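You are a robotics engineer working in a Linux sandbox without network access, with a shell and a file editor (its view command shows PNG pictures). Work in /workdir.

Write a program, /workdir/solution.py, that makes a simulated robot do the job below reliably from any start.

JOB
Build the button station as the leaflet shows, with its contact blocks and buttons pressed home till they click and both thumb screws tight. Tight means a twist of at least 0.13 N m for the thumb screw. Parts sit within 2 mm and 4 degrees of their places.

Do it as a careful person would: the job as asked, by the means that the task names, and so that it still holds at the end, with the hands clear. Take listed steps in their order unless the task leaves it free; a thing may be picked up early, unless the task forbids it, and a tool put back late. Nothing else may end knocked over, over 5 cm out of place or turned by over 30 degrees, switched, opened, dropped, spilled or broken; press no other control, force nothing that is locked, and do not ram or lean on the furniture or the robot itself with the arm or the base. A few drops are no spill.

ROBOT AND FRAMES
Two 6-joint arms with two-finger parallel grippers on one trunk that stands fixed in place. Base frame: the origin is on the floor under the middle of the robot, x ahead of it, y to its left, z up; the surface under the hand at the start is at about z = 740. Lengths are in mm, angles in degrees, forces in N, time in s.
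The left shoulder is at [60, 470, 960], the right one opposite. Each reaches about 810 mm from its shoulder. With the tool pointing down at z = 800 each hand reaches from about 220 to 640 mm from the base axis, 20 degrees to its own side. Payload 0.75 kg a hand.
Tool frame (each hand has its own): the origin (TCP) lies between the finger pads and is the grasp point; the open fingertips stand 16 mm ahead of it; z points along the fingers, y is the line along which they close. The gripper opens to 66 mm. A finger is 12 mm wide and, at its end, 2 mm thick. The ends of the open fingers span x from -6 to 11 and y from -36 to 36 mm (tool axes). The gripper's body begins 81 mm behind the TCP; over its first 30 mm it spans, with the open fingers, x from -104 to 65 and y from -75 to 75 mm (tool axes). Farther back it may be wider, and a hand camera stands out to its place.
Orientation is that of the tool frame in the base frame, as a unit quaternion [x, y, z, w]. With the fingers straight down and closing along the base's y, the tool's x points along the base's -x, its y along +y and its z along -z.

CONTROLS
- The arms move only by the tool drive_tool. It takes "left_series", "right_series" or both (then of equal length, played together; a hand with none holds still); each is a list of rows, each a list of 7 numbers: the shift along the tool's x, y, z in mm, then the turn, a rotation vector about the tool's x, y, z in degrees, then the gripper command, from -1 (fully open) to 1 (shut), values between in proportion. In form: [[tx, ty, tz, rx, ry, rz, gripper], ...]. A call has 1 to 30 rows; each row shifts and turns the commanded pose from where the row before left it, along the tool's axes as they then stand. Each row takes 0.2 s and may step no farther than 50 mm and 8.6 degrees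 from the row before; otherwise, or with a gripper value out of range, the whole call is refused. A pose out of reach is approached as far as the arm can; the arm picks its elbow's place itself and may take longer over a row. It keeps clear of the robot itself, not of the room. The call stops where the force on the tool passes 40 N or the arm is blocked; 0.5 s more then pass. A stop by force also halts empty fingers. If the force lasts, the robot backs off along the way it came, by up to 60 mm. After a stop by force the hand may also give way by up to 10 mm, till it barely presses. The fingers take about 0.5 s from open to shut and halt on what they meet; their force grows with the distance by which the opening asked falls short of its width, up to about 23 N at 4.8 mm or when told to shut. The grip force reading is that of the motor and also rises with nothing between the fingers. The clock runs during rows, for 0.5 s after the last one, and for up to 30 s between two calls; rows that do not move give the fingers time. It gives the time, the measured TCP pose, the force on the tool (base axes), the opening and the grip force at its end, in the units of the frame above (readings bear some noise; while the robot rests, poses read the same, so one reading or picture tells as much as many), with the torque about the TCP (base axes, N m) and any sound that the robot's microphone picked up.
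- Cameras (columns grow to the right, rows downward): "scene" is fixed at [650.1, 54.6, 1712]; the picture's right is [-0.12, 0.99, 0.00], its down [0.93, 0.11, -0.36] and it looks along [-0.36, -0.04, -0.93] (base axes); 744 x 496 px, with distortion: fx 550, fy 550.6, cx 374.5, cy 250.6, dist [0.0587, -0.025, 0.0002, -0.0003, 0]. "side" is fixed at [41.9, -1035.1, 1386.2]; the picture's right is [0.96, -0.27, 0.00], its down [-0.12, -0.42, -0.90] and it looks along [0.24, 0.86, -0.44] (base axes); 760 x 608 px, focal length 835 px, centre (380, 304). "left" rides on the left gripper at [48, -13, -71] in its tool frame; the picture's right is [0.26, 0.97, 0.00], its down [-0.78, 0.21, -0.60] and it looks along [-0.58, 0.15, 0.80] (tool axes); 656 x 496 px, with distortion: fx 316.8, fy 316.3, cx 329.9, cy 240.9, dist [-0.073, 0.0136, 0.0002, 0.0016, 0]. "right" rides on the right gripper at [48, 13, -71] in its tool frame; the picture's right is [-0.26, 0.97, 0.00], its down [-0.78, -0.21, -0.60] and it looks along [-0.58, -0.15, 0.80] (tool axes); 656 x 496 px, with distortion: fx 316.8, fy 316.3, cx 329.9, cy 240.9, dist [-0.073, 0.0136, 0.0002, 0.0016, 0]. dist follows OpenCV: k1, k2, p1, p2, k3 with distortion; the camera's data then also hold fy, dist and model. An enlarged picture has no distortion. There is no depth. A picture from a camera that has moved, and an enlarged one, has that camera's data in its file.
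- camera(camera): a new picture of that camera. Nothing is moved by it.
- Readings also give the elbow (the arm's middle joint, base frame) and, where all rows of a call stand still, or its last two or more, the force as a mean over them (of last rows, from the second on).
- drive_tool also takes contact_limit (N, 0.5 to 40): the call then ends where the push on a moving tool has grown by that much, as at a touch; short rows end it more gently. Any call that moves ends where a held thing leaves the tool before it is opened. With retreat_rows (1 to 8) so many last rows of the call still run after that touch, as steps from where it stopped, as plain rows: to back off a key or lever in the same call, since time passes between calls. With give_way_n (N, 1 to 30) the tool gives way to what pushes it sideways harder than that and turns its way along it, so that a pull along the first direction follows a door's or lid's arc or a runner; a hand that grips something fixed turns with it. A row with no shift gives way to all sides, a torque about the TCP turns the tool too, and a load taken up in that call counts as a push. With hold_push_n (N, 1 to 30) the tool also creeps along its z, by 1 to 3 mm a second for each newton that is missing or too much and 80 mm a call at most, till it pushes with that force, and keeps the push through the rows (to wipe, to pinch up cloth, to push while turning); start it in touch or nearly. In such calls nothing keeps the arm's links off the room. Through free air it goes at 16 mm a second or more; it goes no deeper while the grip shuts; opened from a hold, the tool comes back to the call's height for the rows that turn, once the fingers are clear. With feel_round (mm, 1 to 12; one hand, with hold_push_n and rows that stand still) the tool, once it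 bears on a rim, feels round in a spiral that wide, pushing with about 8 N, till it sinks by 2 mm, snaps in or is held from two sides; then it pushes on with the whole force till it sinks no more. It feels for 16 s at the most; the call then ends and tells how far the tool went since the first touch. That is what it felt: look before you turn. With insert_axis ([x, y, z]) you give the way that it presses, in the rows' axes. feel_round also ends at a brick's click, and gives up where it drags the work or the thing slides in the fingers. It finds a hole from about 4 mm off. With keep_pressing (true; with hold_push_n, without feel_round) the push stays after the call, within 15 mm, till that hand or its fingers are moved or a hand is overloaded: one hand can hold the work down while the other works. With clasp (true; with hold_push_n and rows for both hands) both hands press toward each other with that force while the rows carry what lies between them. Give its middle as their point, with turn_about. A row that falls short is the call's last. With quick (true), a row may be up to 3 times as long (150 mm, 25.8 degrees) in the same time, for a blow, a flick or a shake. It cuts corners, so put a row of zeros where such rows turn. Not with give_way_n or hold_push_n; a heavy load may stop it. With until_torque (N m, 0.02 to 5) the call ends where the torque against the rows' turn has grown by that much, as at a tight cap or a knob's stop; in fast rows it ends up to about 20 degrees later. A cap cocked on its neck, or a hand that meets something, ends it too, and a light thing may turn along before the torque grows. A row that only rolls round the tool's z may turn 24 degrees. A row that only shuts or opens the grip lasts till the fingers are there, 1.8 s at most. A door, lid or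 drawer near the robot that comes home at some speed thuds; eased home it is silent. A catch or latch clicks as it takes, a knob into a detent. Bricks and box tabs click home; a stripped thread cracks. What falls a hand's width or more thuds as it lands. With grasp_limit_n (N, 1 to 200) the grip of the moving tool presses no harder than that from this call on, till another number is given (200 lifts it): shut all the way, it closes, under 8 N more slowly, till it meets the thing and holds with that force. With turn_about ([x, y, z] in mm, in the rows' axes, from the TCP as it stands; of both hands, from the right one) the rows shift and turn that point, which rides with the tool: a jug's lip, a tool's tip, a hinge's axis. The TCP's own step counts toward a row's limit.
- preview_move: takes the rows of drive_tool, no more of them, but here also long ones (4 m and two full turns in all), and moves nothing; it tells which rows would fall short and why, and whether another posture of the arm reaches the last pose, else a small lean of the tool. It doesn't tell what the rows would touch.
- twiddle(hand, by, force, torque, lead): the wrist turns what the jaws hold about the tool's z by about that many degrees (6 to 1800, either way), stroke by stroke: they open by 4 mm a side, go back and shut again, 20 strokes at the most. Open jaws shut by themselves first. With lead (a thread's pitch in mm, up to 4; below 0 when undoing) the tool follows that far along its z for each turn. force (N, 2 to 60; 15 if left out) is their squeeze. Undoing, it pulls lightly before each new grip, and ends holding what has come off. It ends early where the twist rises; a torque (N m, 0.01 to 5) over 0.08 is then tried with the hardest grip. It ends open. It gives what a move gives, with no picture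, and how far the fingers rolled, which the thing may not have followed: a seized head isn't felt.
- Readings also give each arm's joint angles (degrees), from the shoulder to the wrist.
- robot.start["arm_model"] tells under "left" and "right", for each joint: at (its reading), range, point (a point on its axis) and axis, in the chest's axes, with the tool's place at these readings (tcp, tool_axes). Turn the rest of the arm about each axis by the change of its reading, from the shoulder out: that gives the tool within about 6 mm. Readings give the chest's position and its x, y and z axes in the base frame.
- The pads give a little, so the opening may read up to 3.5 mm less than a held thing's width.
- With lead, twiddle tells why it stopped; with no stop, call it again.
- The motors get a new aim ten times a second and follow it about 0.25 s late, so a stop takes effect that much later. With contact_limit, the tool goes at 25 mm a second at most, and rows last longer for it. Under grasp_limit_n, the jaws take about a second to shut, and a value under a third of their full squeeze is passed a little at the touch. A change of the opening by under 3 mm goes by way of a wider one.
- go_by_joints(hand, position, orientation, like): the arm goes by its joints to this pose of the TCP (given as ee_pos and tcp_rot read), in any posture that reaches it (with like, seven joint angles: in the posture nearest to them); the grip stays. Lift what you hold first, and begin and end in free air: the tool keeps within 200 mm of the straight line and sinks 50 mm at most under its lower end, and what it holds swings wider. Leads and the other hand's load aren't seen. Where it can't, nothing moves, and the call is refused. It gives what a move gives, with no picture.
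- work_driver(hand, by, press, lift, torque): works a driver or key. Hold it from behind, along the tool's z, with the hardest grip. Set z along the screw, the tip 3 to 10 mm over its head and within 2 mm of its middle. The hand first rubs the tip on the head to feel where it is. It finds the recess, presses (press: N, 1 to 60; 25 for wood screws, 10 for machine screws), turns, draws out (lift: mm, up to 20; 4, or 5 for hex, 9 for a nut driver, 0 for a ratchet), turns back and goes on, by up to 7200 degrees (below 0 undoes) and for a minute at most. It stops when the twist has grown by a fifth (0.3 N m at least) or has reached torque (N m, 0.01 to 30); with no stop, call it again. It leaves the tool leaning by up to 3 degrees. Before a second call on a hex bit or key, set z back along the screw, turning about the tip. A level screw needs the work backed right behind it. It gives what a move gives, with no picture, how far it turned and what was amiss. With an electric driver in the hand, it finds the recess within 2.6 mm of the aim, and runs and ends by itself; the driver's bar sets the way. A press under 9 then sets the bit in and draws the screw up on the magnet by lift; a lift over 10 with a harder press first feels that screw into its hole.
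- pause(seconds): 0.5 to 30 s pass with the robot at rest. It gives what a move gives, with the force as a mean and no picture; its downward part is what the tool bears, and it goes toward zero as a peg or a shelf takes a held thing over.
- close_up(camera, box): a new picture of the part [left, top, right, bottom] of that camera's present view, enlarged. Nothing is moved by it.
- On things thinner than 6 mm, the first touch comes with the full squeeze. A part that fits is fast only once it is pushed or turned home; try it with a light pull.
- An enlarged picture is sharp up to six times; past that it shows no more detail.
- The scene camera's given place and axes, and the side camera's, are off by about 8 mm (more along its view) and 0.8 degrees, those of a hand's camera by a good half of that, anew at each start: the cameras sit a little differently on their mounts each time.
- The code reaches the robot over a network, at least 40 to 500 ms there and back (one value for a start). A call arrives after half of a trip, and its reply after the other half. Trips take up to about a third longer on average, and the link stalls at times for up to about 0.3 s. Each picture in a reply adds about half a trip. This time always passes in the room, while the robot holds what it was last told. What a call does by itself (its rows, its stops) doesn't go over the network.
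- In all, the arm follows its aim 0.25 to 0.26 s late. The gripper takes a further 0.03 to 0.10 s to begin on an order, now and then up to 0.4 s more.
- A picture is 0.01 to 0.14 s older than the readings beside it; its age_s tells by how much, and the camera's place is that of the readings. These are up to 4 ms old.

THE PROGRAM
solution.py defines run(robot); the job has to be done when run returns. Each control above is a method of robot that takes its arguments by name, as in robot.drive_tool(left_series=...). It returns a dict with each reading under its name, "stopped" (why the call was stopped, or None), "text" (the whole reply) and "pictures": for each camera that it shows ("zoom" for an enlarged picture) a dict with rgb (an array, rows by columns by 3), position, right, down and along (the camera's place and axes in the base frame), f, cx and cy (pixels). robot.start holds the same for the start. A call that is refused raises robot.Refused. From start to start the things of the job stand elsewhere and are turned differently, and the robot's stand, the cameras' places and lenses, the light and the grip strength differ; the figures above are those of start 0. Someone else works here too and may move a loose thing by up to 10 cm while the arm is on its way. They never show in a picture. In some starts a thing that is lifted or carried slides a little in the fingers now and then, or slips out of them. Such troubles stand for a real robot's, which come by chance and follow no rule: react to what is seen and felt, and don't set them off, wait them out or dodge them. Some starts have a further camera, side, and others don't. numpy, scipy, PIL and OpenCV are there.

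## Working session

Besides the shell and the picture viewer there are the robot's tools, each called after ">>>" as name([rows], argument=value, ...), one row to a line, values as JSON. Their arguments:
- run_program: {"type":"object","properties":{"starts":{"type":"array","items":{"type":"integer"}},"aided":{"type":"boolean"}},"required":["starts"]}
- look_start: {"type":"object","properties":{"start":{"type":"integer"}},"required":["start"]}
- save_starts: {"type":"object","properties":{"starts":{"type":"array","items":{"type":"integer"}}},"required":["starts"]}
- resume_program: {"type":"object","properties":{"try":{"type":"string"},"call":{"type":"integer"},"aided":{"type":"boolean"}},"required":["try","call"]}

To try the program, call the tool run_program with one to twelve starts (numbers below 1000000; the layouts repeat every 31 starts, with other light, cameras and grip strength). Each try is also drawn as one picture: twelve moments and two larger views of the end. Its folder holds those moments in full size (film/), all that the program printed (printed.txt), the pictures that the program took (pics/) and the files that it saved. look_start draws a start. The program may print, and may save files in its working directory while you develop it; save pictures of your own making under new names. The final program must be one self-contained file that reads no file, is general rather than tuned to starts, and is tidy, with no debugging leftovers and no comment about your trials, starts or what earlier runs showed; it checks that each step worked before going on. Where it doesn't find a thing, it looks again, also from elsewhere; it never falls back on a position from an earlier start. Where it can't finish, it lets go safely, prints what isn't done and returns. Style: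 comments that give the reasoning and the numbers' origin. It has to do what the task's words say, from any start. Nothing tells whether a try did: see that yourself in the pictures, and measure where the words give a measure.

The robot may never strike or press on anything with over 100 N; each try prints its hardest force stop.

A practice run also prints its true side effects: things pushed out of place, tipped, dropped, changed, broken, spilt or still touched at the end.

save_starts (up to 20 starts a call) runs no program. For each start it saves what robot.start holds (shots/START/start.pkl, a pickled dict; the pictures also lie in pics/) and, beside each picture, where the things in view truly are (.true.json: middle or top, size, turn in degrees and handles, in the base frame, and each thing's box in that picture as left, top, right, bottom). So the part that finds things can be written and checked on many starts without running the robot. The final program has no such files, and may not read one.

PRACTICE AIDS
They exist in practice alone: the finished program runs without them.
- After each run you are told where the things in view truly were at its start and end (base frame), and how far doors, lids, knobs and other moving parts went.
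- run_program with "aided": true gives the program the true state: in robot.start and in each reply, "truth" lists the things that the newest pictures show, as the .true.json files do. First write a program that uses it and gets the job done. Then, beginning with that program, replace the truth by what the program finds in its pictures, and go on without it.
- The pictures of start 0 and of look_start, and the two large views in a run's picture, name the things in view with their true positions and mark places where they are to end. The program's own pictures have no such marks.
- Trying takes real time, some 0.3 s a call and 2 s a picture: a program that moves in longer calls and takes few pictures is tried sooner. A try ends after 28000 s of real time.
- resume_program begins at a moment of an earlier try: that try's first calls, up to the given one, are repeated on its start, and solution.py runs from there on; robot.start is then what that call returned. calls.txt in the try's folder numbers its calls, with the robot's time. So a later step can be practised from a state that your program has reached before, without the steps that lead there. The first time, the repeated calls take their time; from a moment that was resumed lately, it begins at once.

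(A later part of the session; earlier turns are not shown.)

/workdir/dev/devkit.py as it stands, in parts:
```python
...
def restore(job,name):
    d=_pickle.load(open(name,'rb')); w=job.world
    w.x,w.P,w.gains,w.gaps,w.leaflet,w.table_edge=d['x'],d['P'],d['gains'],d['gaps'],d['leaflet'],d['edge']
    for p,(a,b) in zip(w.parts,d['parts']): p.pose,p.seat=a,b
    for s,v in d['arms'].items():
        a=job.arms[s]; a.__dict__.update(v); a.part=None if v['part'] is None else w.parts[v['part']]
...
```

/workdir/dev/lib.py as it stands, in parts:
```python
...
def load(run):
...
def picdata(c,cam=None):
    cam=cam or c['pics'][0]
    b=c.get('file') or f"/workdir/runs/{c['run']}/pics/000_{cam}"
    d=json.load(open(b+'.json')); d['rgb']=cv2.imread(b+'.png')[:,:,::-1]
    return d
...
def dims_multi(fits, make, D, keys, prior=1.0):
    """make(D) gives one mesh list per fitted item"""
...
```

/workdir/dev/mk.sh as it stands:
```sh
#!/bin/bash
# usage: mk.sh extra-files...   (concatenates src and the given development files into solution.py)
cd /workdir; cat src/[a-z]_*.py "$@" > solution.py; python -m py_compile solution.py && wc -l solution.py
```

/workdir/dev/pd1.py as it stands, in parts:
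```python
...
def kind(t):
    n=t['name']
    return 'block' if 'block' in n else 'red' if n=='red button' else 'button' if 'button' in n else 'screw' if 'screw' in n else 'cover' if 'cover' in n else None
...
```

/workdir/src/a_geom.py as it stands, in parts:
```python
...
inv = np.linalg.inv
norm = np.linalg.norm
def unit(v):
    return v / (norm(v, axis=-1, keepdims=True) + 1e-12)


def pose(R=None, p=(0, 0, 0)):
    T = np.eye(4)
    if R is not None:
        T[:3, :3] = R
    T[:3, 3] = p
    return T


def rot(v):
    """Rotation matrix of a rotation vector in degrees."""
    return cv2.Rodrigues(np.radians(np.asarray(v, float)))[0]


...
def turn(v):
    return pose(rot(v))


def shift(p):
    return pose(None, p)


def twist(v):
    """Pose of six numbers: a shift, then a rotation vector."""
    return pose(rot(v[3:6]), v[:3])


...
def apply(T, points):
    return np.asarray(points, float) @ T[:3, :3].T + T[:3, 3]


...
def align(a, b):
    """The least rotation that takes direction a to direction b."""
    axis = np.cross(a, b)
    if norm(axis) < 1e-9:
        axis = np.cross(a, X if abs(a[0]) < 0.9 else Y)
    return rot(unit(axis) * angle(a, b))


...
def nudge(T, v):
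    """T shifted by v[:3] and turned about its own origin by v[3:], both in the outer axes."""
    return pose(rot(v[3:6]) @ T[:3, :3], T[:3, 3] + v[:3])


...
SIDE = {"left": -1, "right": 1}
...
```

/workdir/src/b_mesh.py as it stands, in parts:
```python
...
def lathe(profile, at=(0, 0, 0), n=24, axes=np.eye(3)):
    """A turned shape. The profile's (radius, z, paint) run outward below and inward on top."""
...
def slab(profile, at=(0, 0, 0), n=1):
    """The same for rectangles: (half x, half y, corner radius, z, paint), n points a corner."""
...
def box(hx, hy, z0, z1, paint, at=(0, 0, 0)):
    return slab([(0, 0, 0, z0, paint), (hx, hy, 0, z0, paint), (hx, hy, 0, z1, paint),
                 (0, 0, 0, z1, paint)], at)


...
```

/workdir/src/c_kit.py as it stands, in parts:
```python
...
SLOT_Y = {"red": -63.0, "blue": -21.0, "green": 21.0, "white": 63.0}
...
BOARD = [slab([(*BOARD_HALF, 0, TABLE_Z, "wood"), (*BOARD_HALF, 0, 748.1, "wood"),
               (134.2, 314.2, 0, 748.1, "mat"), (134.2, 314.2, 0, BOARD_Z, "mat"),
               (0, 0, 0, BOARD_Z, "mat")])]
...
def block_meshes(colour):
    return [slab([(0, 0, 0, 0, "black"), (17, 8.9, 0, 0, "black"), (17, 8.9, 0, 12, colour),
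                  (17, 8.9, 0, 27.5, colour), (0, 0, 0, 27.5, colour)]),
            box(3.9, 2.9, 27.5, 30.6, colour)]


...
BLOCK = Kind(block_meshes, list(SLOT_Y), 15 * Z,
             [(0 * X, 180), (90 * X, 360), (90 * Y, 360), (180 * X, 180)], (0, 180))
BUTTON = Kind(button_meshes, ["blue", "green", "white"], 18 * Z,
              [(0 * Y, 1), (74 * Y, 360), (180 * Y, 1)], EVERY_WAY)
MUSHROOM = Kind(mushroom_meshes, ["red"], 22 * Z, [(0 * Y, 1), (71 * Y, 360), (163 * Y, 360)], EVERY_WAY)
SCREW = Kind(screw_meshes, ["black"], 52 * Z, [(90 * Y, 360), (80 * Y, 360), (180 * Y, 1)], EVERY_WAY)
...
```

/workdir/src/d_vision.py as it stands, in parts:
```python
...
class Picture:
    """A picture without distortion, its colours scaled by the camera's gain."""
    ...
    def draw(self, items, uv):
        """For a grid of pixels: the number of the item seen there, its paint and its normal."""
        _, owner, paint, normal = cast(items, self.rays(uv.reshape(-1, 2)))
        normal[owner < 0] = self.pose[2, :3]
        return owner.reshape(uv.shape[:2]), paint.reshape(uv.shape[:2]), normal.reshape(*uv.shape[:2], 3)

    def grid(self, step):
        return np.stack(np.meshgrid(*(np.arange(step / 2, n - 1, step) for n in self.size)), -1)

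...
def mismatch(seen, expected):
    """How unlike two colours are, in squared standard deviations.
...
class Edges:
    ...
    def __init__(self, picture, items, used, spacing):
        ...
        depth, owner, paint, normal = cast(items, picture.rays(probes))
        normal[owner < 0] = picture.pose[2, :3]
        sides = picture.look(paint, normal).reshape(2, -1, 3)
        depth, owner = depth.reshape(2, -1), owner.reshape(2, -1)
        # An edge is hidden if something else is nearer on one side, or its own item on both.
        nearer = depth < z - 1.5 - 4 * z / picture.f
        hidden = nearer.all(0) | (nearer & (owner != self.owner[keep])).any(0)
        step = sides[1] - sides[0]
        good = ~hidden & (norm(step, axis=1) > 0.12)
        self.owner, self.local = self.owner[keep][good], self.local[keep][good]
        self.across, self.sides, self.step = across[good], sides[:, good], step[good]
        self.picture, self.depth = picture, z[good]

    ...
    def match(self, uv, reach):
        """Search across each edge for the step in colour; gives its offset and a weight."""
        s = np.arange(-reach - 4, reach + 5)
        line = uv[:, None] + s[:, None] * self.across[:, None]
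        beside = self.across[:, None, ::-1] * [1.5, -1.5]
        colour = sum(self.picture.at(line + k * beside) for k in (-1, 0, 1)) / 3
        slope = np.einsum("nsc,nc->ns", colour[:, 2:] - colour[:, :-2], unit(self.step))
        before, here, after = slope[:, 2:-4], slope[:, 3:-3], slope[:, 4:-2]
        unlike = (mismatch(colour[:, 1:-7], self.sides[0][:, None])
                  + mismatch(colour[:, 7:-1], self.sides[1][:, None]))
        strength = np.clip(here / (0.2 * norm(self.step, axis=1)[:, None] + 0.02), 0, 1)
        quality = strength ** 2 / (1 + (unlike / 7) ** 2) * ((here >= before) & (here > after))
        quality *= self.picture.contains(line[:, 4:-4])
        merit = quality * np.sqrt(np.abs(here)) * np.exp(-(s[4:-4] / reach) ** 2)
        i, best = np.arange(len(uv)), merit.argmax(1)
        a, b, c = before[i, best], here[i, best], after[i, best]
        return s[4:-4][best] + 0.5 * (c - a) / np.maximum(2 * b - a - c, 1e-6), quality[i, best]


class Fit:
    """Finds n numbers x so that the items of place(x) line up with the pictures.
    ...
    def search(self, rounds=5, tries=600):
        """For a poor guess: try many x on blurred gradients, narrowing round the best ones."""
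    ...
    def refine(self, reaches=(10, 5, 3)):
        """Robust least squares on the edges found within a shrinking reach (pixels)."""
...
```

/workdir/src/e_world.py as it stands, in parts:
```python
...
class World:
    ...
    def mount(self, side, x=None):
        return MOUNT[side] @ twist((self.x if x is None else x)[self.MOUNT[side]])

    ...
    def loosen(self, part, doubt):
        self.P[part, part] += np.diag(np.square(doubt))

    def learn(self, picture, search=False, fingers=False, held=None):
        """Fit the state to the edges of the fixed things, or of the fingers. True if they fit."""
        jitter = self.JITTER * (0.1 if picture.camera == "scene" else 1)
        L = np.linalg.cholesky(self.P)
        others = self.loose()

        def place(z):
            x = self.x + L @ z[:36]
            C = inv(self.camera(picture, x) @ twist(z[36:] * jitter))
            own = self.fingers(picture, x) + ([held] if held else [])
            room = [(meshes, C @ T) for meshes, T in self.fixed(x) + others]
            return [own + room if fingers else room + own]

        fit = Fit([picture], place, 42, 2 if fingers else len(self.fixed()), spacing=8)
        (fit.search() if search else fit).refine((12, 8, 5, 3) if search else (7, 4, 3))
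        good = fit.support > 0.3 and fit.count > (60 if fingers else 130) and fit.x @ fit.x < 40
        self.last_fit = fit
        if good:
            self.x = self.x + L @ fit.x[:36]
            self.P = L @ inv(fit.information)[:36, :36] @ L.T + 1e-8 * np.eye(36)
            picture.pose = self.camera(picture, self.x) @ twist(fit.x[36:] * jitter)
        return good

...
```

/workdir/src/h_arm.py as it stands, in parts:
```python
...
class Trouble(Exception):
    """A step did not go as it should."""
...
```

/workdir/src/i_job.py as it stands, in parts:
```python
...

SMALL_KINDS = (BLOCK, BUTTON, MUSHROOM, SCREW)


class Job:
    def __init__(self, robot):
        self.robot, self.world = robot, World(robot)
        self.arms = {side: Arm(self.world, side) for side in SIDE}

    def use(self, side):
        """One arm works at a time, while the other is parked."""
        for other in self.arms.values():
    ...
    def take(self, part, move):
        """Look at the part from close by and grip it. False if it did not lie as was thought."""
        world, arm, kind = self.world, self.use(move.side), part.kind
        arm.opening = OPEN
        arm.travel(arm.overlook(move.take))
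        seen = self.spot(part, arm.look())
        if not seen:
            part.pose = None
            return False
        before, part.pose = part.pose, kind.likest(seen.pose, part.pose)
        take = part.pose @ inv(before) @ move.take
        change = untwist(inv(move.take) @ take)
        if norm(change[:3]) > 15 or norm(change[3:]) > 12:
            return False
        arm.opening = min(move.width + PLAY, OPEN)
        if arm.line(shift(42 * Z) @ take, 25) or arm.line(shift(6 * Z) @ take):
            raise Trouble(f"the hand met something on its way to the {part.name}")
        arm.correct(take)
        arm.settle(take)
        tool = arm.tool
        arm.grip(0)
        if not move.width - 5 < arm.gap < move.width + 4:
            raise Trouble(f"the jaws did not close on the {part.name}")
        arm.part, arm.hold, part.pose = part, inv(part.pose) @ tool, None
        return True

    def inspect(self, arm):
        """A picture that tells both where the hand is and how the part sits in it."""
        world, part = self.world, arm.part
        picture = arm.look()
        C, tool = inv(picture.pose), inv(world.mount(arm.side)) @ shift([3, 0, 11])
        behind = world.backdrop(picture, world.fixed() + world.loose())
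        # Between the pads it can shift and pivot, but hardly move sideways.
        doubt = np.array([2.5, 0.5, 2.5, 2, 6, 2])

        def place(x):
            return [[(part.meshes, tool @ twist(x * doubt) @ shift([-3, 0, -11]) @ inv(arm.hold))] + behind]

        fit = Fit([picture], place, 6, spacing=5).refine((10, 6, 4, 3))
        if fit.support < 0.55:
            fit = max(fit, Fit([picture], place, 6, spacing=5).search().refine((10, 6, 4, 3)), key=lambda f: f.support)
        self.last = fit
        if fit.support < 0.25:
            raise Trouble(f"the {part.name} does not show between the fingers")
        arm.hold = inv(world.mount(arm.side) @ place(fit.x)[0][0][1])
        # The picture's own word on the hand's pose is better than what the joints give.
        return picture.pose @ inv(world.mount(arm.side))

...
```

View /workdir/view/a.png

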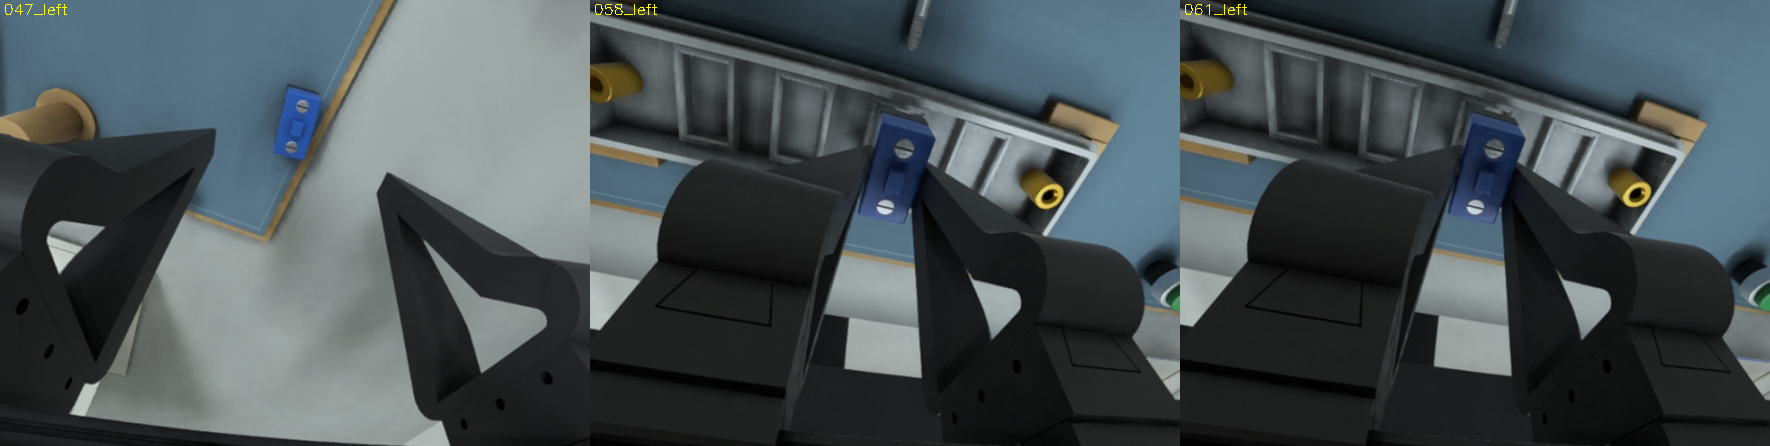

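```bash
cd /workdir; export OMP_NUM_THREADS=1; python - <<'E'
s=open('src/d_vision.py').read()
old=s[s.index("        unlike = (mismatch(colour[:, 1:-7]"):s.index("        quality = strength ** 2")]
new='''        # The hand's shadow may dim both sides alike, to less than half.
        a, b = colour[:, 1:-7], colour[:, 7:-1]
        dim = np.clip((a + b).sum(-1) / self.sides.sum((0, 2))[:, None], 0.45, 1)[..., None]
        unlike = mismatch(a, dim * self.sides[0][:, None]) + mismatch(b, dim * self.sides[1][:, None])
        strength = np.clip(here / (0.2 * dim[..., 0] * norm(self.step, axis=1)[:, None] + 0.015), 0, 1)
'''
s=s.replace(old,new)
open('src/d_vision.py','w').write(s)
E
cat > dev/off.py <<'E'
exec(open('/workdir/dev/lib.py').read())
class Fake:
    n=0
    start={f'{s}_{k}':v for s in SIDE for k,v in (('joint angles',[0.]*7),('finger_gap',66))}
    def camera(self,camera): return {'pictures':{camera:self.data}}
os.chdir('/tmp'); exec(open('/workdir/dev/devkit.py').read()); os.chdir('/workdir')
def log(*a): print(*a)
def filedata(f):
    d=json.load(open(f[:-4]+'.json')); d['rgb']=cv2.imread(f)[:,:,::-1]; return d
E
cat > /tmp/a.py <<'E'
exec(open('/workdir/dev/off.py').read())
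r=Fake(); job=Job(r); restore(job,'/workdir/runs/010_start0/world.pkl'); w=job.world; a=job.arms['left']
a.part=w.blocks[1]; a.part.pose=None; a.hold=shift([3.9,0,27.7])@turn(180*Y); w.gaps['left']=17.0
r.data=filedata('runs/011_start0/pics/058_left.png')
job.inspect(a); print(job.last.support,job.last.x,a.hold[:3,3]); i1=draw(w.last_fit,0,2.5); i2=draw(job.last,0,5)
grid([i1[:800],i2[450:1250,1350:2000]],2); im=cv2.imread('view/a.png'); cv2.imwrite('view/a.png',im[:,:2290])
E
python /tmp/a.py
```

```text
learn left  True sup 0.51 n 552 chi 16.0 moved [-0.2 -1.3  0.4  0.  -0.   0. ] board [407.  -35.1  -0.9  -0.1   0.1   0. ] 0.4s
0.40472262993553576 [-0.33  1.51  0.9  -2.01 -0.78  0.21] [ 4.16  0.19 29.74]
```

View /workdir/view/a.png

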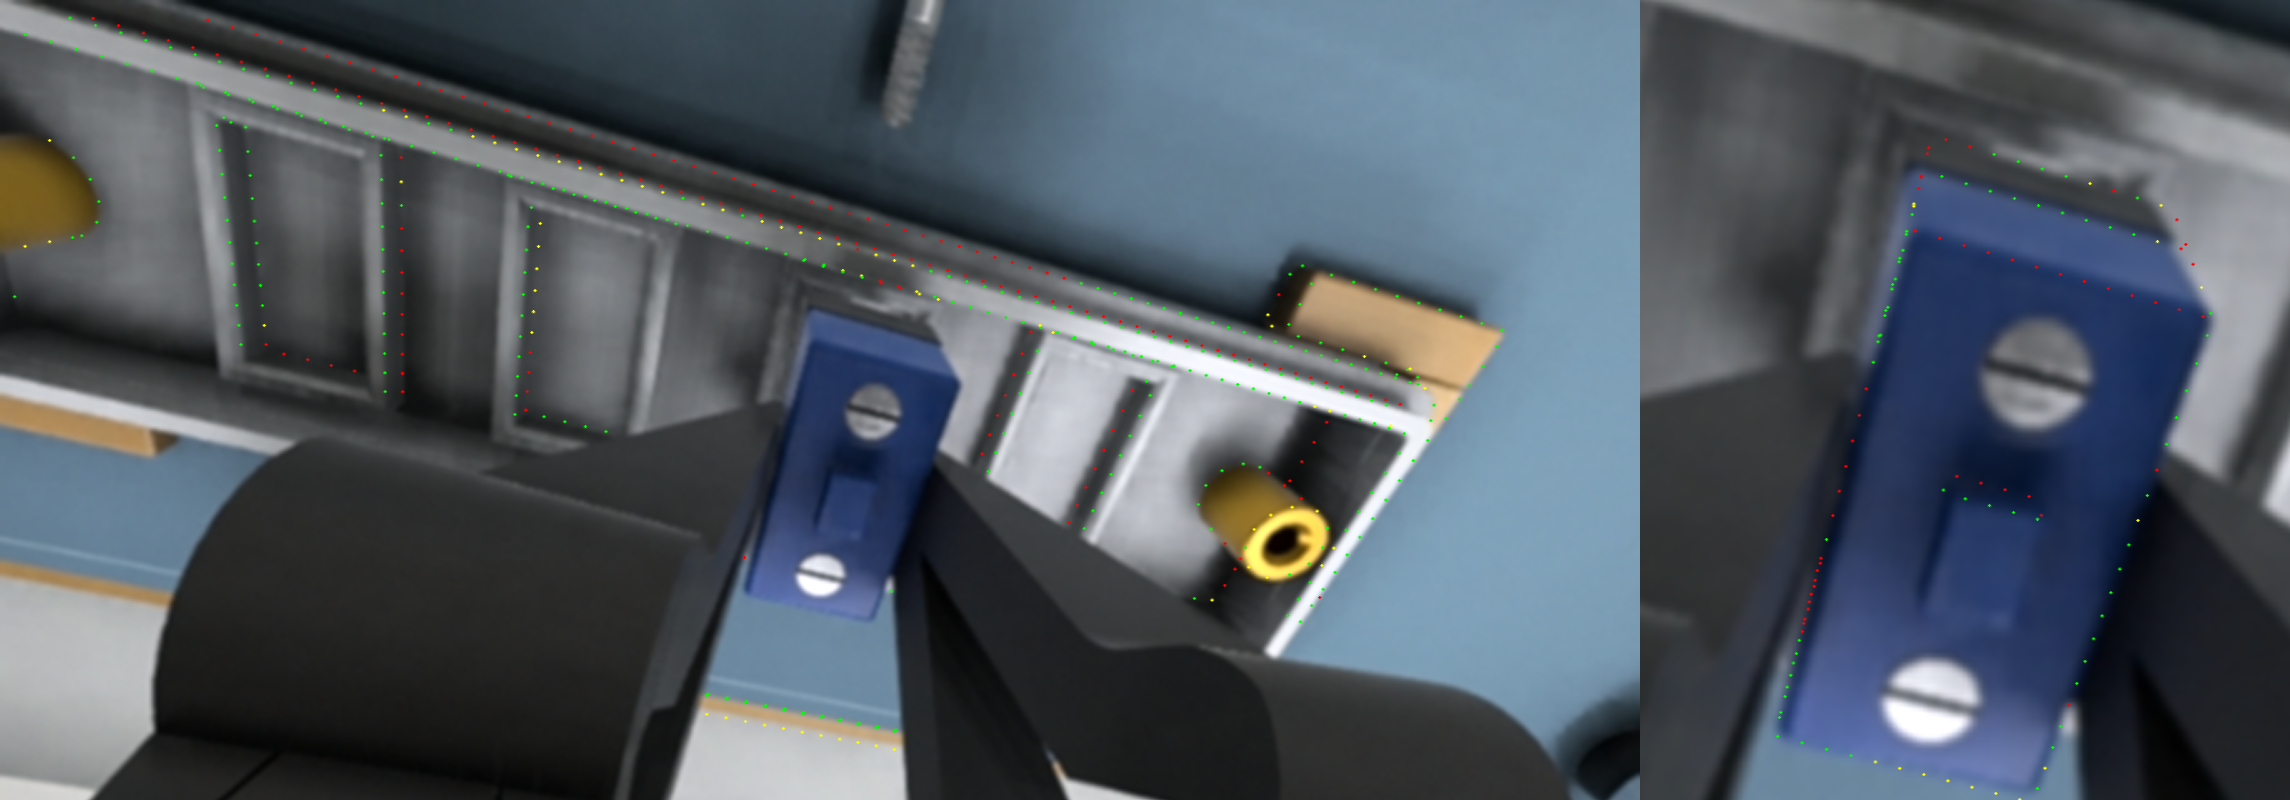

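```bash
cd /workdir; export OMP_NUM_THREADS=1; cat dev/pd1.py | head -60; python - <<'E'
import pickle
V=pickle.load(open('/workdir/dev/views.pkl','rb')); print({k:(v if not hasattr(v,'shape') else v.shape) for k,v in V[0].items()} if isinstance(V[0],dict) else V[0])
E
```

```text
exec(open('/workdir/dev/lib.py').read())
V=pickle.load(open('dev/views.pkl','rb'))
def block(D,c):
    return [slab([(0,0,0,0,'black'),(D['bx'],D['by'],0,0,'black'),(D['bx'],D['by'],0,D['zb'],c),(D['hx'],D['hy'],0,D['zb'],c),(D['hx'],D['hy'],0,D['zt'],c),(D['px'],D['py'],0,D['zt'],c),(D['px'],D['py'],0,D['zp'],c),(0,0,0,D['zp'],c)])]
def button(D,c):
    return [lathe([(0,0,'black'),(D['rs']-1,0,'black'),(D['rs'],1.5,'black'),(D['rs'],D['z1'],'steel'),(D['rb'],D['z1'],'steel'),(D['rb'],D['z2'],'steel'),(D['rc'],D['z2'],c),(D['rc'],D['z3'],c),(D['rc']-2,D['z4'],c),(0,D['z4']+.3,c)])]
def red(D,c):
    return [lathe([(0,0,'black'),(D['rs']-1,0,'black'),(D['rs'],1.5,'black'),(D['rs'],D['z1'],'black'),(D['rb'],D['z1'],'black'),(D['rb'],D['z2'],c),(D['rc'],D['z2'],c),(D['rc'],D['z3'],c),(12,D['z4'],c),(0,D['z5'],c)])]
def screw(D,c):
    return [lathe([(0,0,'steel'),(D['rs']-.8,0,'steel'),(D['rs'],1,'steel'),(D['rs'],D['z1'],'black'),(D['rb'],D['z1'],'black'),(D['rb'],D['z2'],'black'),(D['rc'],D['z2'],'black'),(D['rc'],D['z3'],'black'),(0,D['z3'],'black')],n=16)]
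def cover(D,c):
    M=[slab([(D['hx'],D['hy'],D['r'],0,'cover'),(D['hx'],D['hy'],D['r'],D['zt']-1.5,'cover'),(D['hx']-1.5,D['hy']-1.5,D['r']-1.5,D['zt'],'cover'),(0,0,0,D['zt'],'cover')],n=4)]
    z=D['zt']+.05
    for k in (-1.5,-.5,.5): M.append(lathe([(D['rh'],z,'hole'),(0,z,'hole')],[0,-k*D['p'],0]))
    M.append(lathe([(D['ry'],z,'yellow'),(D['rh'],z,'hole'),(0,z,'hole')],[0,-1.5*D['p'],0]))
    for k in (-1,1): M.append(lathe([(D['rs'],z,'hole'),(0,z,'hole')],[0,k*D['s'],0],12))
    return M
KINDS={'block':(block,dict(bx=17,by=9,zb=12,hx=17,hy=9,zt=28,px=3.5,py=3,zp=31),31),
 'button':(button,dict(rs=10.8,z1=14,rb=14.5,z2=23,rc=11.5,z3=27.5,z4=28.7),29),
 'red':(red,dict(rs=10.8,z1=14,rb=14.5,z2=22,rc=18,z3=32,z4=35,z5=37),37),
 'screw':(screw,dict(rs=2.5,z1=41,rb=6,z2=45,rc=9.8,z3=58),58),
 'cover':(cover,dict(hx=29,hy=116,r=5,zt=36,rh=11.2,p=42,ry=20.5,rs=3,s=101),36)}
def kind(t):
    n=t['name']
    return 'block' if 'block' in n else 'red' if n=='red button' else 'button' if 'button' in n else 'screw' if 'screw' in n else 'cover' if 'cover' in n else None
def guesses(t,H):
    k=kind(t); c=np.array(t['centre']); out=[]
    if t['tilt']<3: return [pose(rot([0,0,t['yaw']+(90 if k=='cover' else 0)+e]),c)@shift(-Z*H/2) for e in ((0,90) if k=='block' else (0,))]
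    if t['tilt']>177: return [pose(rot([180,0,0]),c)@shift(-Z*H/2)]
    if k=='block': return [pose(rot([0,0,t['yaw']+a])@rot(ax*t['tilt']),c)@shift(-Z*H/2) for a in range(0,360,90) for ax in (X,Y)]
    return [pose(rot([0,0,a])@rot(Y*t['tilt']),c)@shift(-Z*H/2) for a in range(0,360,15)]
if __name__=='__main__':
  for name in sys.argv[1:]:
    make,D,H=KINDS[name]; I={}
    for v in V:
        if kind(v['t'])==name: I.setdefault((v['c']['run'],v['t']['name'],tuple(v['t']['centre'])),[]).append(v)
    inst=[]; cache={}
    for key,W in sorted(I.items(),key=lambda kv:-sum(sorted(v['scale'] for v in kv[1])[-4:]))[:12]:
        W=sorted(W,key=lambda v:-v['scale']); W=[v for v in W if v['cam'] in SIDE][:4]+[v for v in W if v['cam']=='side'][:2]+[v for v in W if v['cam']=='scene'][:1]
        t=W[0]['t']; col=t['name'].split()[0]; P=[]
        for v in W:
            p=Picture(picdata(v['c']),v['gain']); p.pose=v['pose']; p.raw=None; P.append(p)
        B=pose(None,[*[u for u in load(key[0])[0]['r']['truth'] if 'board' in u['name']][0]['centre'][:2],0])
        best=None
        for T in guesses(t,H):
            M=make(D,col)
            def place(x,T=T,P=P,B=B,col=col):
                A=T@shift(Z*H/2); A=nudge(A,x[:6]*[1,1,.3,3,3,3] if t['tilt']>3 and t['tilt']<177 else x[:6]*[1,1,.1,.1,.1,2])@shift(-Z*H/2)
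                return [[(MM[col],C@A),(BOARD[:1],C@B)] for i,p in enumerate(P) for C in [shift(np.r_[x[6+2*i:8+2*i]*.5,0])@inv(p.pose)]]
            MM={col:M}
            f=Fit(P,place,6+2*len(P),spacing=5).refine((10,5))
            if best is None or f.support>best.support: best=f
        best.col=col; best.t=t; inst.append(best)
    for it in range(4):
        MM={c:make(D,c) for c in {f.col for f in inst}}
        for f in inst: t=f.t; f.refine((6,) if it<2 else (4,))
        D=dims_multi([f for f in inst if f.support>.2],lambda D:[make(D,'red')],D,list(D),prior=1.5)
    print([(f.t['tilt'],round(f.support,2)) for f in inst])
    ims=[]
    for f in inst[:7]:
{'c': {'n': 4, 'call': 'camera', 'tag': 'scene', 'args': {'camera': 'scene'}, 'r': {'stopped': None, 'text': 'taken', 'taken': '', 'truth': [{'name': 'station cover', 'centre': [522.0, 38.0, 767.0], 'size': [232.0, 58.0, 36.0], 'yaw': 100.0, 'tilt': 0, 'foot_top_z': [749.0, 785.0]}, {'name': 'white contact block', 'centre': [409.0, 290.0, 764.0], 'size': [18.0, 34.0, 31.0], 'yaw': -164.0, 'tilt': 0, 'foot_top_z': [749.0, 780.0]}, {'name': 'green contact block', 'centre': [451.0, 378.0, 755.0], 'size': [18.0, 34.0, 31.0], 'yaw': -17.0, 'tilt': 0, 'foot_top_z': [740.0, 771.0]}, {'name': 'blue contact block', 'centre': [317.0, 375.0, 749.0], 'size': [18.0, 34.0, 31.0], 'yaw': -69.0, 'tilt': 90, 'foot_top_z': [740.0, 758.0]}, {'name': 'red contact block', 'centre': [293.0, 274.0, 749.0], 'size': [18.0, 34.0, 31.0], 'yaw': -32.0, 'tilt': 90, 'foot_top_z': [740.0, 758.0]}, {'name': 'white button', 'centre': [531.0, -111.0, 763.0], 'size': [29.0, 29.0, 29.0], 'yaw': -14.0, 'tilt': 0, 'foot_top_z': [749.0, 778.0]}, {'name': 'green button', 'centre': [299.0, -378.0, 754.0], 'size': [29.0, 29.0, 29.0], 'yaw': -57.0, 'tilt':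 74, 'foot_top_z': [731.0, 777.0]}, {'name': 'blue button', 'centre': [591.0, -227.0, 763.0], 'size': [29.0, 29.0, 29.0], 'yaw': 0.0, 'tilt': 0, 'foot_top_z': [749.0, 778.0]}, {'name': 'red button', 'centre': [390.0, -178.0, 767.0], 'size': [36.0, 36.0, 37.0], 'yaw': 146.0, 'tilt': 0, 'foot_top_z': [749.0, 786.0]}, {'name': 'thumb screw', 'centre': [556.0, 319.0, 759.0], 'size': [20.0, 20.0, 58.0], 'yaw': 140.0, 'tilt': 90, 'foot_top_z': [746.0, 771.0]}, {'name': 'thumb screw', 'centre': [623.0, 81.0, 750.0], 'size': [20.0, 20.0, 58.0], 'yaw': -161.0, 'tilt': 90, 'foot_top_z': [736.0, 764.0]}]}, 'pics': ['scene'], 'read': {'stopped': None, 'text': "clock: 4.9\nleft_ee_pos: [332.5, 520.0, 1074.3]\nleft_tcp_rot: [-0.173, 0.985, 0.0, -0.007]\nleft_force: [3.2, 1.4, 1.3]\nleft_torque: [-0.01, -0.15, 0.03]\nleft_finger_gap: 66.0\nleft_grip_force: 0.0\nleft_joint angles: [-10.5, -15.0, 0.0, 103.3, 0.1, 92.5, 9.4]\nleft_elbow: [42.4, 466.7, 1265.6]\nright_ee_pos: [330.7, -519.0, 1075.4]\nright_tcp_rot: [0.173, 0.985, -0.001, -0.008]\nright_force: [3.8, -1.2, 2.7]\nright_torque: [-0.03, 0.1, -0.03]\nright_finger_gap: 66.3\nright_grip_force: 0.2\nright_joint angles: [-10.2, -15.3, 0.0, 103.3, 0.0, 92.9, 9.6]\nright_elbow: [40.4, -464.5, 1264.4]\nleft joints allow a turn about the tool's z of: [180.0, -160.0]\nright joints allow a turn about the tool's z of: [160.0, -180.0]\nchest position: [-0.0, -0.1, 960.0]\nchest axes: [[1.0, 0.0, 0.0], [0.0, 1.0, 0.0], [0.0, 0.0, 1.0]]", 'clock': 4.9, 'left_ee_pos': [332.5, 520.0, 1074.3], 'left_tcp_rot': [-0.173, 0.985, 0.0, -0.007], 'left_force': [3.2, 1.4, 1.3], 'left_torque': [-0.01, -0.15, 0.03], 'left_finger_gap': 66.0, 'left_grip_force': 0.0, 'left_joint angles': [-10.5, -15.0, 0.0, 103.3, 0.1, 92.5, 9.4], 'left_elbow': [42.4, 466.7, 1265.6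], 'right_ee_pos': [330.7, -519.0, 1075.4], 'right_tcp_rot': [0.173, 0.985, -0.001, -0.008], 'right_force': [3.8, -1.2, 2.7], 'right_torque': [-0.03, 0.1, -0.03], 'right_finger_gap': 66.3, 'right_grip_force': 0.2, 'right_joint angles': [-10.2, -15.3, 0.0, 103.3, 0.0, 92.9, 9.6], 'right_elbow': [40.4, -464.5, 1264.4], "left joints allow a turn about the tool's z of": [180.0, -160.0], "right joints allow a turn about the tool's z of": [160.0, -180.0], 'chest position': [-0.0, -0.1, 960.0], 'chest axes': [[1.0, 0.0, 0.0], [0.0, 1.0, 0.0], [0.0, 0.0, 1.0]]}, 'run': '007_start5', 'file': '/workdir/runs/007_start5/pics/004_scene'}, 't': {'name': 'station cover', 'centre': [522.0, 38.0, 767.0], 'size': [232.0, 58.0, 36.0], 'yaw': 100.0, 'tilt': 0, 'foot_top_z': [749.0, 785.0]}, 'pose': (4, 4), 'gain': (3,), 'scale': (), 'uv': (2,), 'cam': 'scene'}
```

```bash
cd /workdir; export OMP_NUM_THREADS=1; cat > /tmp/a.py <<'E'
exec(open('/workdir/dev/pd1.py').read().split("if __name__")[0].split("def block")[0])
def make(D,c):
    return [slab([(0,0,0,0,'black'),(D['hx'],D['hy'],0,0,'black'),(D['hx'],D['hy'],0,D['zb'],c),(D['hx'],D['hy'],0,D['zt'],c),(0,0,0,D['zt'],c)]),box(D['px'],D['py'],D['zt'],D['zp'],c)]+[lathe([(D['r'],D['zt'],'steel'),(D['r'],D['zs'],'steel'),(0,D['zs'],'steel')],[k*D['sx'],0,0],12) for k in (-1,1)]
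D=dict(hx=17,hy=8.9,zb=12,zt=27.5,px=3.9,py=2.9,zp=30.6,r=3.1,sx=11,zs=28.3)
I={}
for v in V:
    if 'block' in v['t']['name'] and 'white' not in v['t']['name'] and v['t']['tilt']<2 and v['cam'] in SIDE: I.setdefault((v['c']['run'],v['t']['name'],tuple(v['t']['centre'])),[]).append(v)
inst=[]; MM={c:make(D,c) for c in SLOT_Y}
for key,W in sorted(I.items(),key=lambda kv:-sum(sorted(v['scale'] for v in kv[1])[-4:]))[:10]:
    W=sorted(W,key=lambda v:-v['scale'])[:4]; t=W[0]['t']; col=t['name'].split()[0]; P=[]
    for v in W:
        p=Picture(picdata(v['c']),v['gain']); p.pose=v['pose']; P.append(p)
    B=pose(None,[*[u for u in load(key[0])[0]['r']['truth'] if 'board' in u['name']][0]['centre'][:2],0])
    T=pose(rot([0,0,t['yaw']+90]),[*t['centre'][:2],740 if t['centre'][2]<760 else 748.6])
    def place(x,T=T,P=P,B=B,col=col):
        A=nudge(T,x[:6]*[1,1,.1,.1,.1,2]); return [[(MM[col],C@A),(BOARD[:1],C@B)] for i,p in enumerate(P) for C in [shift(np.r_[x[6+2*i:8+2*i]*.5,0])@inv(p.pose)]]
    inst.append(Fit(P,place,6+2*len(P),spacing=4).refine((8,5)))
for it in range(3):
    MM={c:make(D,c) for c in SLOT_Y}
    for f in inst: f.refine((4,))
    D=dims_multi(inst,lambda D:[make(D,'red')],D,list(D),prior=1.5)
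print([round(f.support,2) for f in inst])
E
python - <<'E'
s=open('/workdir/src/d_vision.py').read()
s=s.replace('''        good = ~hidden & (norm(step, axis=1) > 0.12)
''','''        good = ~hidden & (norm(step, axis=1) > 0.12)
        # Which of two faces of one paint is the lighter depends on shadows.
        self.either = ((paint[:len(z)] == paint[len(z):]) & (owner[0] == owner[1]))[good]
''')
s=s.replace('''        before, here, after = slope''','''        slope = np.where(self.either[:, None], np.maximum(slope, -0.7 * slope), slope)
        before, here, after = slope''')
open('/workdir/src/d_vision.py','w').write(s)
E
python /tmp/a.py
```

```text
hx=16.93(0.02) hy=8.84(0.01) zb=11.61(0.09) zt=27.29(0.08) px=3.87(0.04) py=2.87(0.03) zp=30.29(0.13) r=3.07(0.01) sx=11.08(0.02) zs=27.97(0.09)
hx=16.91(0.02) hy=8.82(0.01) zb=11.51(0.09) zt=27.27(0.07) px=3.86(0.04) py=2.87(0.03) zp=30.23(0.12) r=3.07(0.01) sx=11.10(0.02) zs=27.87(0.08)
hx=16.91(0.02) hy=8.80(0.01) zb=11.48(0.09) zt=27.29(0.07) px=3.86(0.04) py=2.87(0.03) zp=30.22(0.12) r=3.07(0.01) sx=11.10(0.02) zs=27.84(0.08)
[0.52, 0.49, 0.61, 0.69, 0.49, 0.65, 0.46, 0.66, 0.39, 0.65]
```

```bash
cd /workdir; export OMP_NUM_THREADS=1; python - <<'E'
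s=open('src/c_kit.py').read()
s=s.replace('''            box(3.9, 2.9, 27.5, 30.6, colour)]''','''            box(3.9, 2.9, 27.5, 30.5, colour),
            *(lathe([(3.07, 28.1, "steel"), (0, 28.1, "steel")], x * X, 12) for x in (-11.1, 11.1))]''').replace('(17, 8.9, 0, 12, colour)','(17, 8.9, 0, 11.7, colour)')
open('src/c_kit.py','w').write(s)
s=open('src/i_job.py').read()
i=s.index("        # Between the pads it can shift"); j=s.index("        # The picture's own word")
s=s[:i]+'''
        def fitted(doubt, search):
            def place(x):
                return [[(part.meshes, tool @ twist(x * doubt) @ shift([-3, 0, -11]) @ inv(arm.hold))] + behind]
            fit = Fit([picture], place, 6, spacing=5)
            return (fit.search() if search else fit).refine((10, 6, 4, 3) if search else (6, 4, 3))

        # Most likely it sits as it did. But it may have slid or pivoted between the pads.
        fit, slid = fitted([0.5, 0.3, 0.5, 0.4, 0.7, 0.7], False), fitted([3.5, 0.3, 3.5, 0.7, 8, 1.5], True)
        if slid.support > 1.2 * fit.support:
            fit = slid
        self.last = fit
        if fit.support < 0.22:
            raise Trouble(f"the {part.name} does not show between the fingers")
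        arm.hold = inv(world.mount(arm.side) @ fit.place(fit.x)[0][0][1])
'''+s[j:]
s=s.replace("C, tool = inv(picture.pose), inv(world.mount(arm.side)) @ shift([3, 0, 11])","tool = inv(world.mount(arm.side)) @ shift([3, 0, 11])")
s=s.replace("""        arm.part, arm.hold, part.pose = part, inv(part.pose) @ tool, None
""","""        # The closing jaws have centred the part, and squared it if it has flat sides.
        arm.part, arm.hold, part.pose = part, gripped(kind, inv(part.pose) @ tool), None
""")
s=s.replace('''SMALL_KINDS = (BLOCK, BUTTON, MUSHROOM, SCREW)
''','''SMALL_KINDS = (BLOCK, BUTTON, MUSHROOM, SCREW)


def gripped(kind, hold):
    """The tool's pose in a part's frame, once the jaws have closed from this one."""
    y, pads = hold[:3, 1], apply(hold, [3, 0, 11])
    square = unit(y * [1, 1, 0]) if kind.round else np.round(y * 0.72)
    middle = 15.3 * Z * (kind is BLOCK)
    return pose(align(y, square) @ hold[:3, :3], pads - square * ((pads - middle) @ square)) @ shift([-3, 0, -11])
''')
open('src/i_job.py','w').write(s)
s=open('src/e_world.py').read()
s=s.replace('''        L = np.linalg.cholesky(self.P)
''','''        if picture.camera in SIDE and not fingers:
            # The joints' errors change a little with posture and load.
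            self.loosen(self.JOINTS[picture.camera], np.full(6, 0.03))
        L = np.linalg.cholesky(self.P)
''')
open('src/e_world.py','w').write(s)
E
dev/mk.sh dev/recorder.py dev/devkit.py dev/x2.py
```

```text
1672 solution.py
```

>>> resume_program(try="010_start0", call=30, aided=true)

```text
start 0: the program ran to its end; ended at 351 s after 99 calls; force stops 0; side effects: none; picture: runs/012_start0/film.png
truly, at the start (base frame, mm): station cover middle [480.0, -30.0, 767.0], turned -90.0 degrees; white contact block middle [292.0, 372.0, 755.0], turned 10.0 degrees; green contact block middle [289.0, 313.0, 755.0], turned -179.0 degrees; blue contact block middle [447.0, 268.0, 764.0], turned 100.0 degrees; red contact block middle [511.0, 204.0, 764.0], turned 135.0 degrees; white button middle [465.0, -303.0, 763.0], turned 114.0 degrees; green button middle [306.0, -263.0, 763.0], turned 178.0 degrees; blue button middle [517.0, -255.0, 763.0], turned -60.0 degrees; red button middle [403.0, -257.0, 767.0], turned 111.0 degrees; thumb screw middle [415.0, -48.0, 759.0], turned 90.0 degrees; thumb screw middle [601.0, 57.0, 750.0], turned -1.0 degrees; station base middle [345.0, -21.0, 760.0], turned -90.0 degrees; station kit board middle [405.0, -30.0, 767.0], turned -90.0 degrees
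truly, at the end (base frame, mm): station cover middle [480.0, -30.0, 767.0], turned -90.0 degrees; white contact block middle [348.0, 32.0, 771.0], turned -88.0 degrees; green contact block middle [346.0, -10.0, 768.0], turned -90.0 degrees; blue contact block middle [346.0, -46.0, 767.0], turned -90.0 degrees; red contact block middle [511.0, 204.0, 764.0], turned 135.0 degrees; white button middle [465.0, -303.0, 763.0], turned 114.0 degrees; green button middle [306.0, -263.0, 763.0], turned 178.0 degrees; blue button middle [517.0, -255.0, 763.0], turned -60.0 degrees; red button middle [403.0, -257.0, 767.0], turned 111.0 degrees; thumb screw middle [415.0, -46.0, 759.0], turned 90.0 degrees; thumb screw middle [601.0, 57.0, 750.0], turned -1.0 degrees; station base middle [346.0, -22.0, 760.0], turned -90.0 degrees; station kit board middle [405.0, -30.0, 767.0], turned -90.0 degrees; button station leaflet middle [708.0, -2.0, 873.0], turned -90.0 degrees
```

```bash
cd /workdir; cat runs/012_start0/log.txt | sed 's/ board .*//' | cut -c1-420
```

```text
[0] blue contact block left True 2.0679619312286377
[2] learn left  True sup 0.54 n 182 chi 9.1 moved [-0.7  0.1 -0.5 -0.  -0.1 -0.2]
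[9] took True 17.3 [ 3.4 -0.  28.4]
[12] learn left  True sup 0.57 n 566 chi 14.9 moved [-0.3 -1.7  0.9  0.1 -0.1 -0.1]
[12] aim [-2.2  0.5 -2. ] [0.  0.5 0.4] sup 0.37 n 146 [0.5 0.2 0.9 0.2 0.1 0.1]
[14] learn left  True sup 0.57 n 582 chi 2.6 moved [ 0.  -0.5  0.   0.1 -0.   0. ]
[14] aim [ 0.6 -0.3  2. ] [-0.2 -0.1  0.1] sup 0.34 n 145 [-0.1  0.1  0.4  0.2  0.2  0.2]
[16] learn left  True sup 0.57 n 578 chi 0.5 moved [ 0.1 -0.   0.1  0.  -0.   0. ]
[16] aim [ 1.1 -2.3  4. ] [-0.7 -0.1 -0.1] sup 0.33 n 144 [-0.1  0.   0.3  0.2  0.1  0.1]
[18] learn left  True sup 0.57 n 565 chi 0.5 moved [ 0.   0.1  0.1  0.  -0.   0. ]
[18] aim [ 0.9 -0.1  2. ] [-0.3 -0.  -0. ] sup 0.36 n 143 [-0.1  0.1  0.3  0.2  0.   0. ]
[20] learn left  True sup 0.59 n 563 chi 0.7 moved [ 0.1 -0.2  0.1  0.   0.   0. ]
[20] aim [-2.2  2.1 -5. ] [0.1 0.7 0.2] sup 0.39 n 142 [-0.1 -0.1  0.2  0.2 -0.  -0. ]
[22] learn left  True sup 0.56 n 598 chi 0.6 moved [ 0.1 -0.1  0.   0.   0.  -0. ]
[22] aim [ 2.5 -1.1  3.3] [-0.4 -0.2 -0.3] sup 0.33 n 142 [-0.1 -0.   0.2  0.2  0.1  0.1]
[24] learn left  True sup 0.61 n 568 chi 0.3 moved [ 0.  -0.1  0.   0.  -0.  -0. ]
[24] aim [-0.3  2.  -2.6] [ 0.3 -0.1  0.2] sup 0.36 n 141 [-0.   0.1  0.1  0.1 -0.  -0. ]
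[26] learn left  True sup 0.62 n 588 chi 0.6 moved [ 0.2  0.2 -0.1  0.   0.   0. ]
[26] aim [ 0.8 -1.7  2.8] [-0.3 -0.5  0.2] sup 0.33 n 142 [-0.1 -0.   0.1  0.2 -0.1  0.1]
[28] learn left  True sup 0.64 n 573 chi 0.3 moved [-0.  -0.1  0.1  0.   0.  -0. ]
[28] aim [-2.1 -2.2  2.3] [-0.4  0.4 -0.2] sup 0.33 n 142 [-0.  -0.1  0.4  0.1  0.2  0.2]
[30] tool [345.6 -61.4 787. ] F [-9.7, 7.6, 9.9] gap 17.2 gf 23.0 t 222.0 stop None :: the left tool went since the first touch: [-0.5, 1.4, -0.7]
[31] learn left  True sup 0.58 n 576 chi 14.1 moved [-0.8  0.7  0.3  0.  -0.1 -0.1]
[31] part [ 1.7 -7.6  5.6 -3.  -0.1 -1.8]
[32] every row is in reach
[33] tool [344.  -62.  787.3] F [0.6, -3.0, -0.4] gap 25.9 gf 0.1 t 225.7 stop None :: 
[34] up [20.7 20.9 18.2]
[35] learn left  True sup 0.51 n 577 chi 5.6 moved [-0.1  0.8  0.3  0.  -0.1  0.1]
[35] green contact block left True 0.04454800486564636
[38] learn left  False sup 0.59 n 116 chi 2.3 moved [ 0.  0.  0. -0.  0. -0.]
[42] took True 17.3 [ 3.4 -0.  28.9]
[45] learn left  True sup 0.53 n 810 chi 4.2 moved [-0.5  0.2 -0.2  0.1  0.1 -0.1]
[45] aim [12.7  3.   5.5] [ 0.7 -2.9  1.8] sup 0.32 n 149 [ 0.2  0.5 -1.   0.2  0.1 -0.2]
[47] learn left  True sup 0.52 n 724 chi 1.9 moved [-0.3  0.2 -0.1  0.1 -0.   0. ]
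[47] aim [-1.4  3.1 -1.3] [0.2 0.4 0.3] sup 0.41 n 149 [ 0.4 -0.1 -0.8 -0.   0.2  0.1]
[49] learn left  True sup 0.51 n 702 chi 1.4 moved [-0.   0.2 -0.2  0.1  0.   0. ]
[49] aim [ 2.1 -2.7  4.9] [-0.5 -0.3  0.2] sup 0.37 n 148 [ 0.2 -0.1 -0.5 -0.2 -0.   0. ]
[51] learn left  True sup 0.52 n 704 chi 1.6 moved [-0.3  0.1  0.   0.1 -0.  -0. ]
[51] aim [-0.5  1.  -0. ] [ 0.2 -0.1 -0.1] sup 0.39 n 149 [ 0.2 -0.2 -0.4 -0.1  0.   0. ]
[53] learn left  True sup 0.54 n 640 chi 1.5 moved [-0.   0.1  0.3  0.   0.  -0. ]
[53] aim [-0.5 -0.6 -3.2] [ 0.3  0.  -0.1] sup 0.38 n 149 [ 0.1 -0.4 -0.2 -0.2 -0.2 -0.1]
[55] learn left  True sup 0.54 n 627 chi 0.8 moved [-0.1 -0.2  0.   0.   0.  -0. ]
[55] aim [-1.5  1.   0.5] [ 0.3 -0.1 -0.1] sup 0.33 n 150 [ 0.  -0.1 -0.1 -0.1 -0.1 -0. ]
[57] learn left  True sup 0.55 n 600 chi 0.7 moved [-0.2  0.  -0.1  0.   0.   0. ]
[57] aim [ 0.5 -2.   3.9] [-0.2 -0.4  0. ] sup 0.34 n 149 [-0.1  0.2 -0.  -0.2 -0.1  0.2]
[59] learn left  True sup 0.56 n 609 chi 0.4 moved [-0.   0.1  0.   0.   0.   0. ]
[59] aim [ 0.8 -0.6  2.5] [ 0.2 -0.4 -0.1] sup 0.35 n 150 [ 0.1 -0.1 -0.1 -0.1  0.1 -0.1]
[61] learn left  True sup 0.54 n 641 chi 0.6 moved [-0.1  0.1  0.1  0.   0.   0. ]
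[61] aim [ 1.  -0.5 -0.4] [-0.3  0.3  0.4] sup 0.32 n 150 [-0.   0.1 -0.1 -0.1 -0.1 -0.1]
[63] tool [342.1 -12.2 778.3] F [0.2, -2.0, 5.3] gap 17.3 gf 23.2 t 280.8 stop stopped in row 3 (left hand): it sank and bears again, or is held from two sides; the commanded pose is now the measured one :: the left tool went since the first touch: [-2.9, 3.2, -6.7] / heard: snap / stopped in row 3 (left hand): it sank and bears again, or is held from two sides; the commanded pose is now the measured one
[64] learn left  True sup 0.55 n 571 chi 4.6 moved [ 0.3 -0.3 -0.3  0.   0.1 -0. ]
[64] part [-0.6 -0.4 -0.7 -0.9 -0.1 -0.3]
[65] every row is in reach
[66] tool [342.2 -12.7 777.9] F [1.8, -4.2, 0.1] gap 26.3 gf 0.0 t 283.6 stop None :: 
[67] up [-0.3  1.1 47.3]
[68] learn left  True sup 0.54 n 909 chi 2.9 moved [ 0.3  0.3  0.5 -0.   0.   0. ]
[68] white contact block left True 0.0188104510307312
[71] learn left  False sup 0.00 n 0 chi 0.0 moved [ 0.  0.  0. -0.  0. -0.]
[79] took True 16.9 [ 2.2  0.  30.4]
[81] learn left  True sup 0.51 n 562 chi 2.8 moved [-0.3  0.5  0.2 -0.  -0.  -0.1]
[81] aim [ 5.3 -1.8  2.7] [-0.6 -0.8  0.1] sup 0.54 n 141 [0.7 0.1 0.2 0.1 0.5 0.3]
[83] learn left  True sup 0.46 n 614 chi 2.3 moved [0.2 0.  0.2 0.  0.  0.1]
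[83] aim [-2.8 -0.9  1.1] [-0.1  0.7  0.4] sup 0.56 n 139 [-0.3 -0.   0.3  0.2 -0.6  0.1]
[85] learn left  True sup 0.48 n 624 chi 1.1 moved [-0.  -0.   0.1  0.  -0.   0. ]
[85] aim [0.1 0.3 0.2] [ 0.3 -0.1 -0.1] sup 0.57 n 140 [-0.  -0.1  0.1  0.4 -0.1 -0. ]
[87] learn left  True sup 0.47 n 561 chi 1.5 moved [-0.   0.3  0.2 -0.   0.  -0. ]
[87] aim [ 0.6 -0.2  1.3] [ 0.4 -0.2  0.1] sup 0.59 n 140 [ 0.  -0.2 -0.   0.3 -0.1  0.1]
[89] learn left  True sup 0.46 n 566 chi 1.5 moved [-0.1 -0.1  0.1 -0.  -0.   0. ]
[89] aim [-2.1 -0.3  0.4] [-0.1  0.1  0. ] sup 0.61 n 140 [-0.   0.   0.   0.2 -0.   0. ]
[91] learn left  True sup 0.48 n 540 chi 0.6 moved [-0.  -0.1 -0.   0.   0.  -0. ]
[91] aim [ 1.  -2.6  3.3] [-0.6 -0.2  0.1] sup 0.60 n 139 [-0.   0.1  0.1 -0.2  0.1  0.2]
[93] learn left  True sup 0.47 n 559 chi 0.9 moved [ 0.1  0.2  0.2 -0.   0.  -0. ]
[93] aim [ 0.5 -0.2  1.7] [-0.2  0.1 -0.1] sup 0.61 n 139 [ 0.  -0.1 -0.   0.3 -0.1 -0.2]
[94] tool [356.5  20.3 787.9] F [-5.8, 1.9, 10.5] gap 16.9 gf 23.0 t 345.5 stop None :: the left tool went since the first touch: [2.5, -1.1, -0.1]
[95] learn left  True sup 0.43 n 639 chi 6.1 moved [ 0.6 -0.2 -0.4  0.   0.   0.1]
[95] part [ 6.6 -8.7  5.8 -1.5 -0.8 -0.2]
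[96] every row is in reach
[97] tool [355.5  21.  787.9] F [0.2, -1.0, 0.0] gap 25.9 gf 0.1 t 348.8 stop None :: 
[98] up [ 7.5 12.2 30. ]
[99] learn left  True sup 0.45 n 682 chi 2.7 moved [ 0.1 -0.3 -0.4  0.  -0.1  0.1]
```

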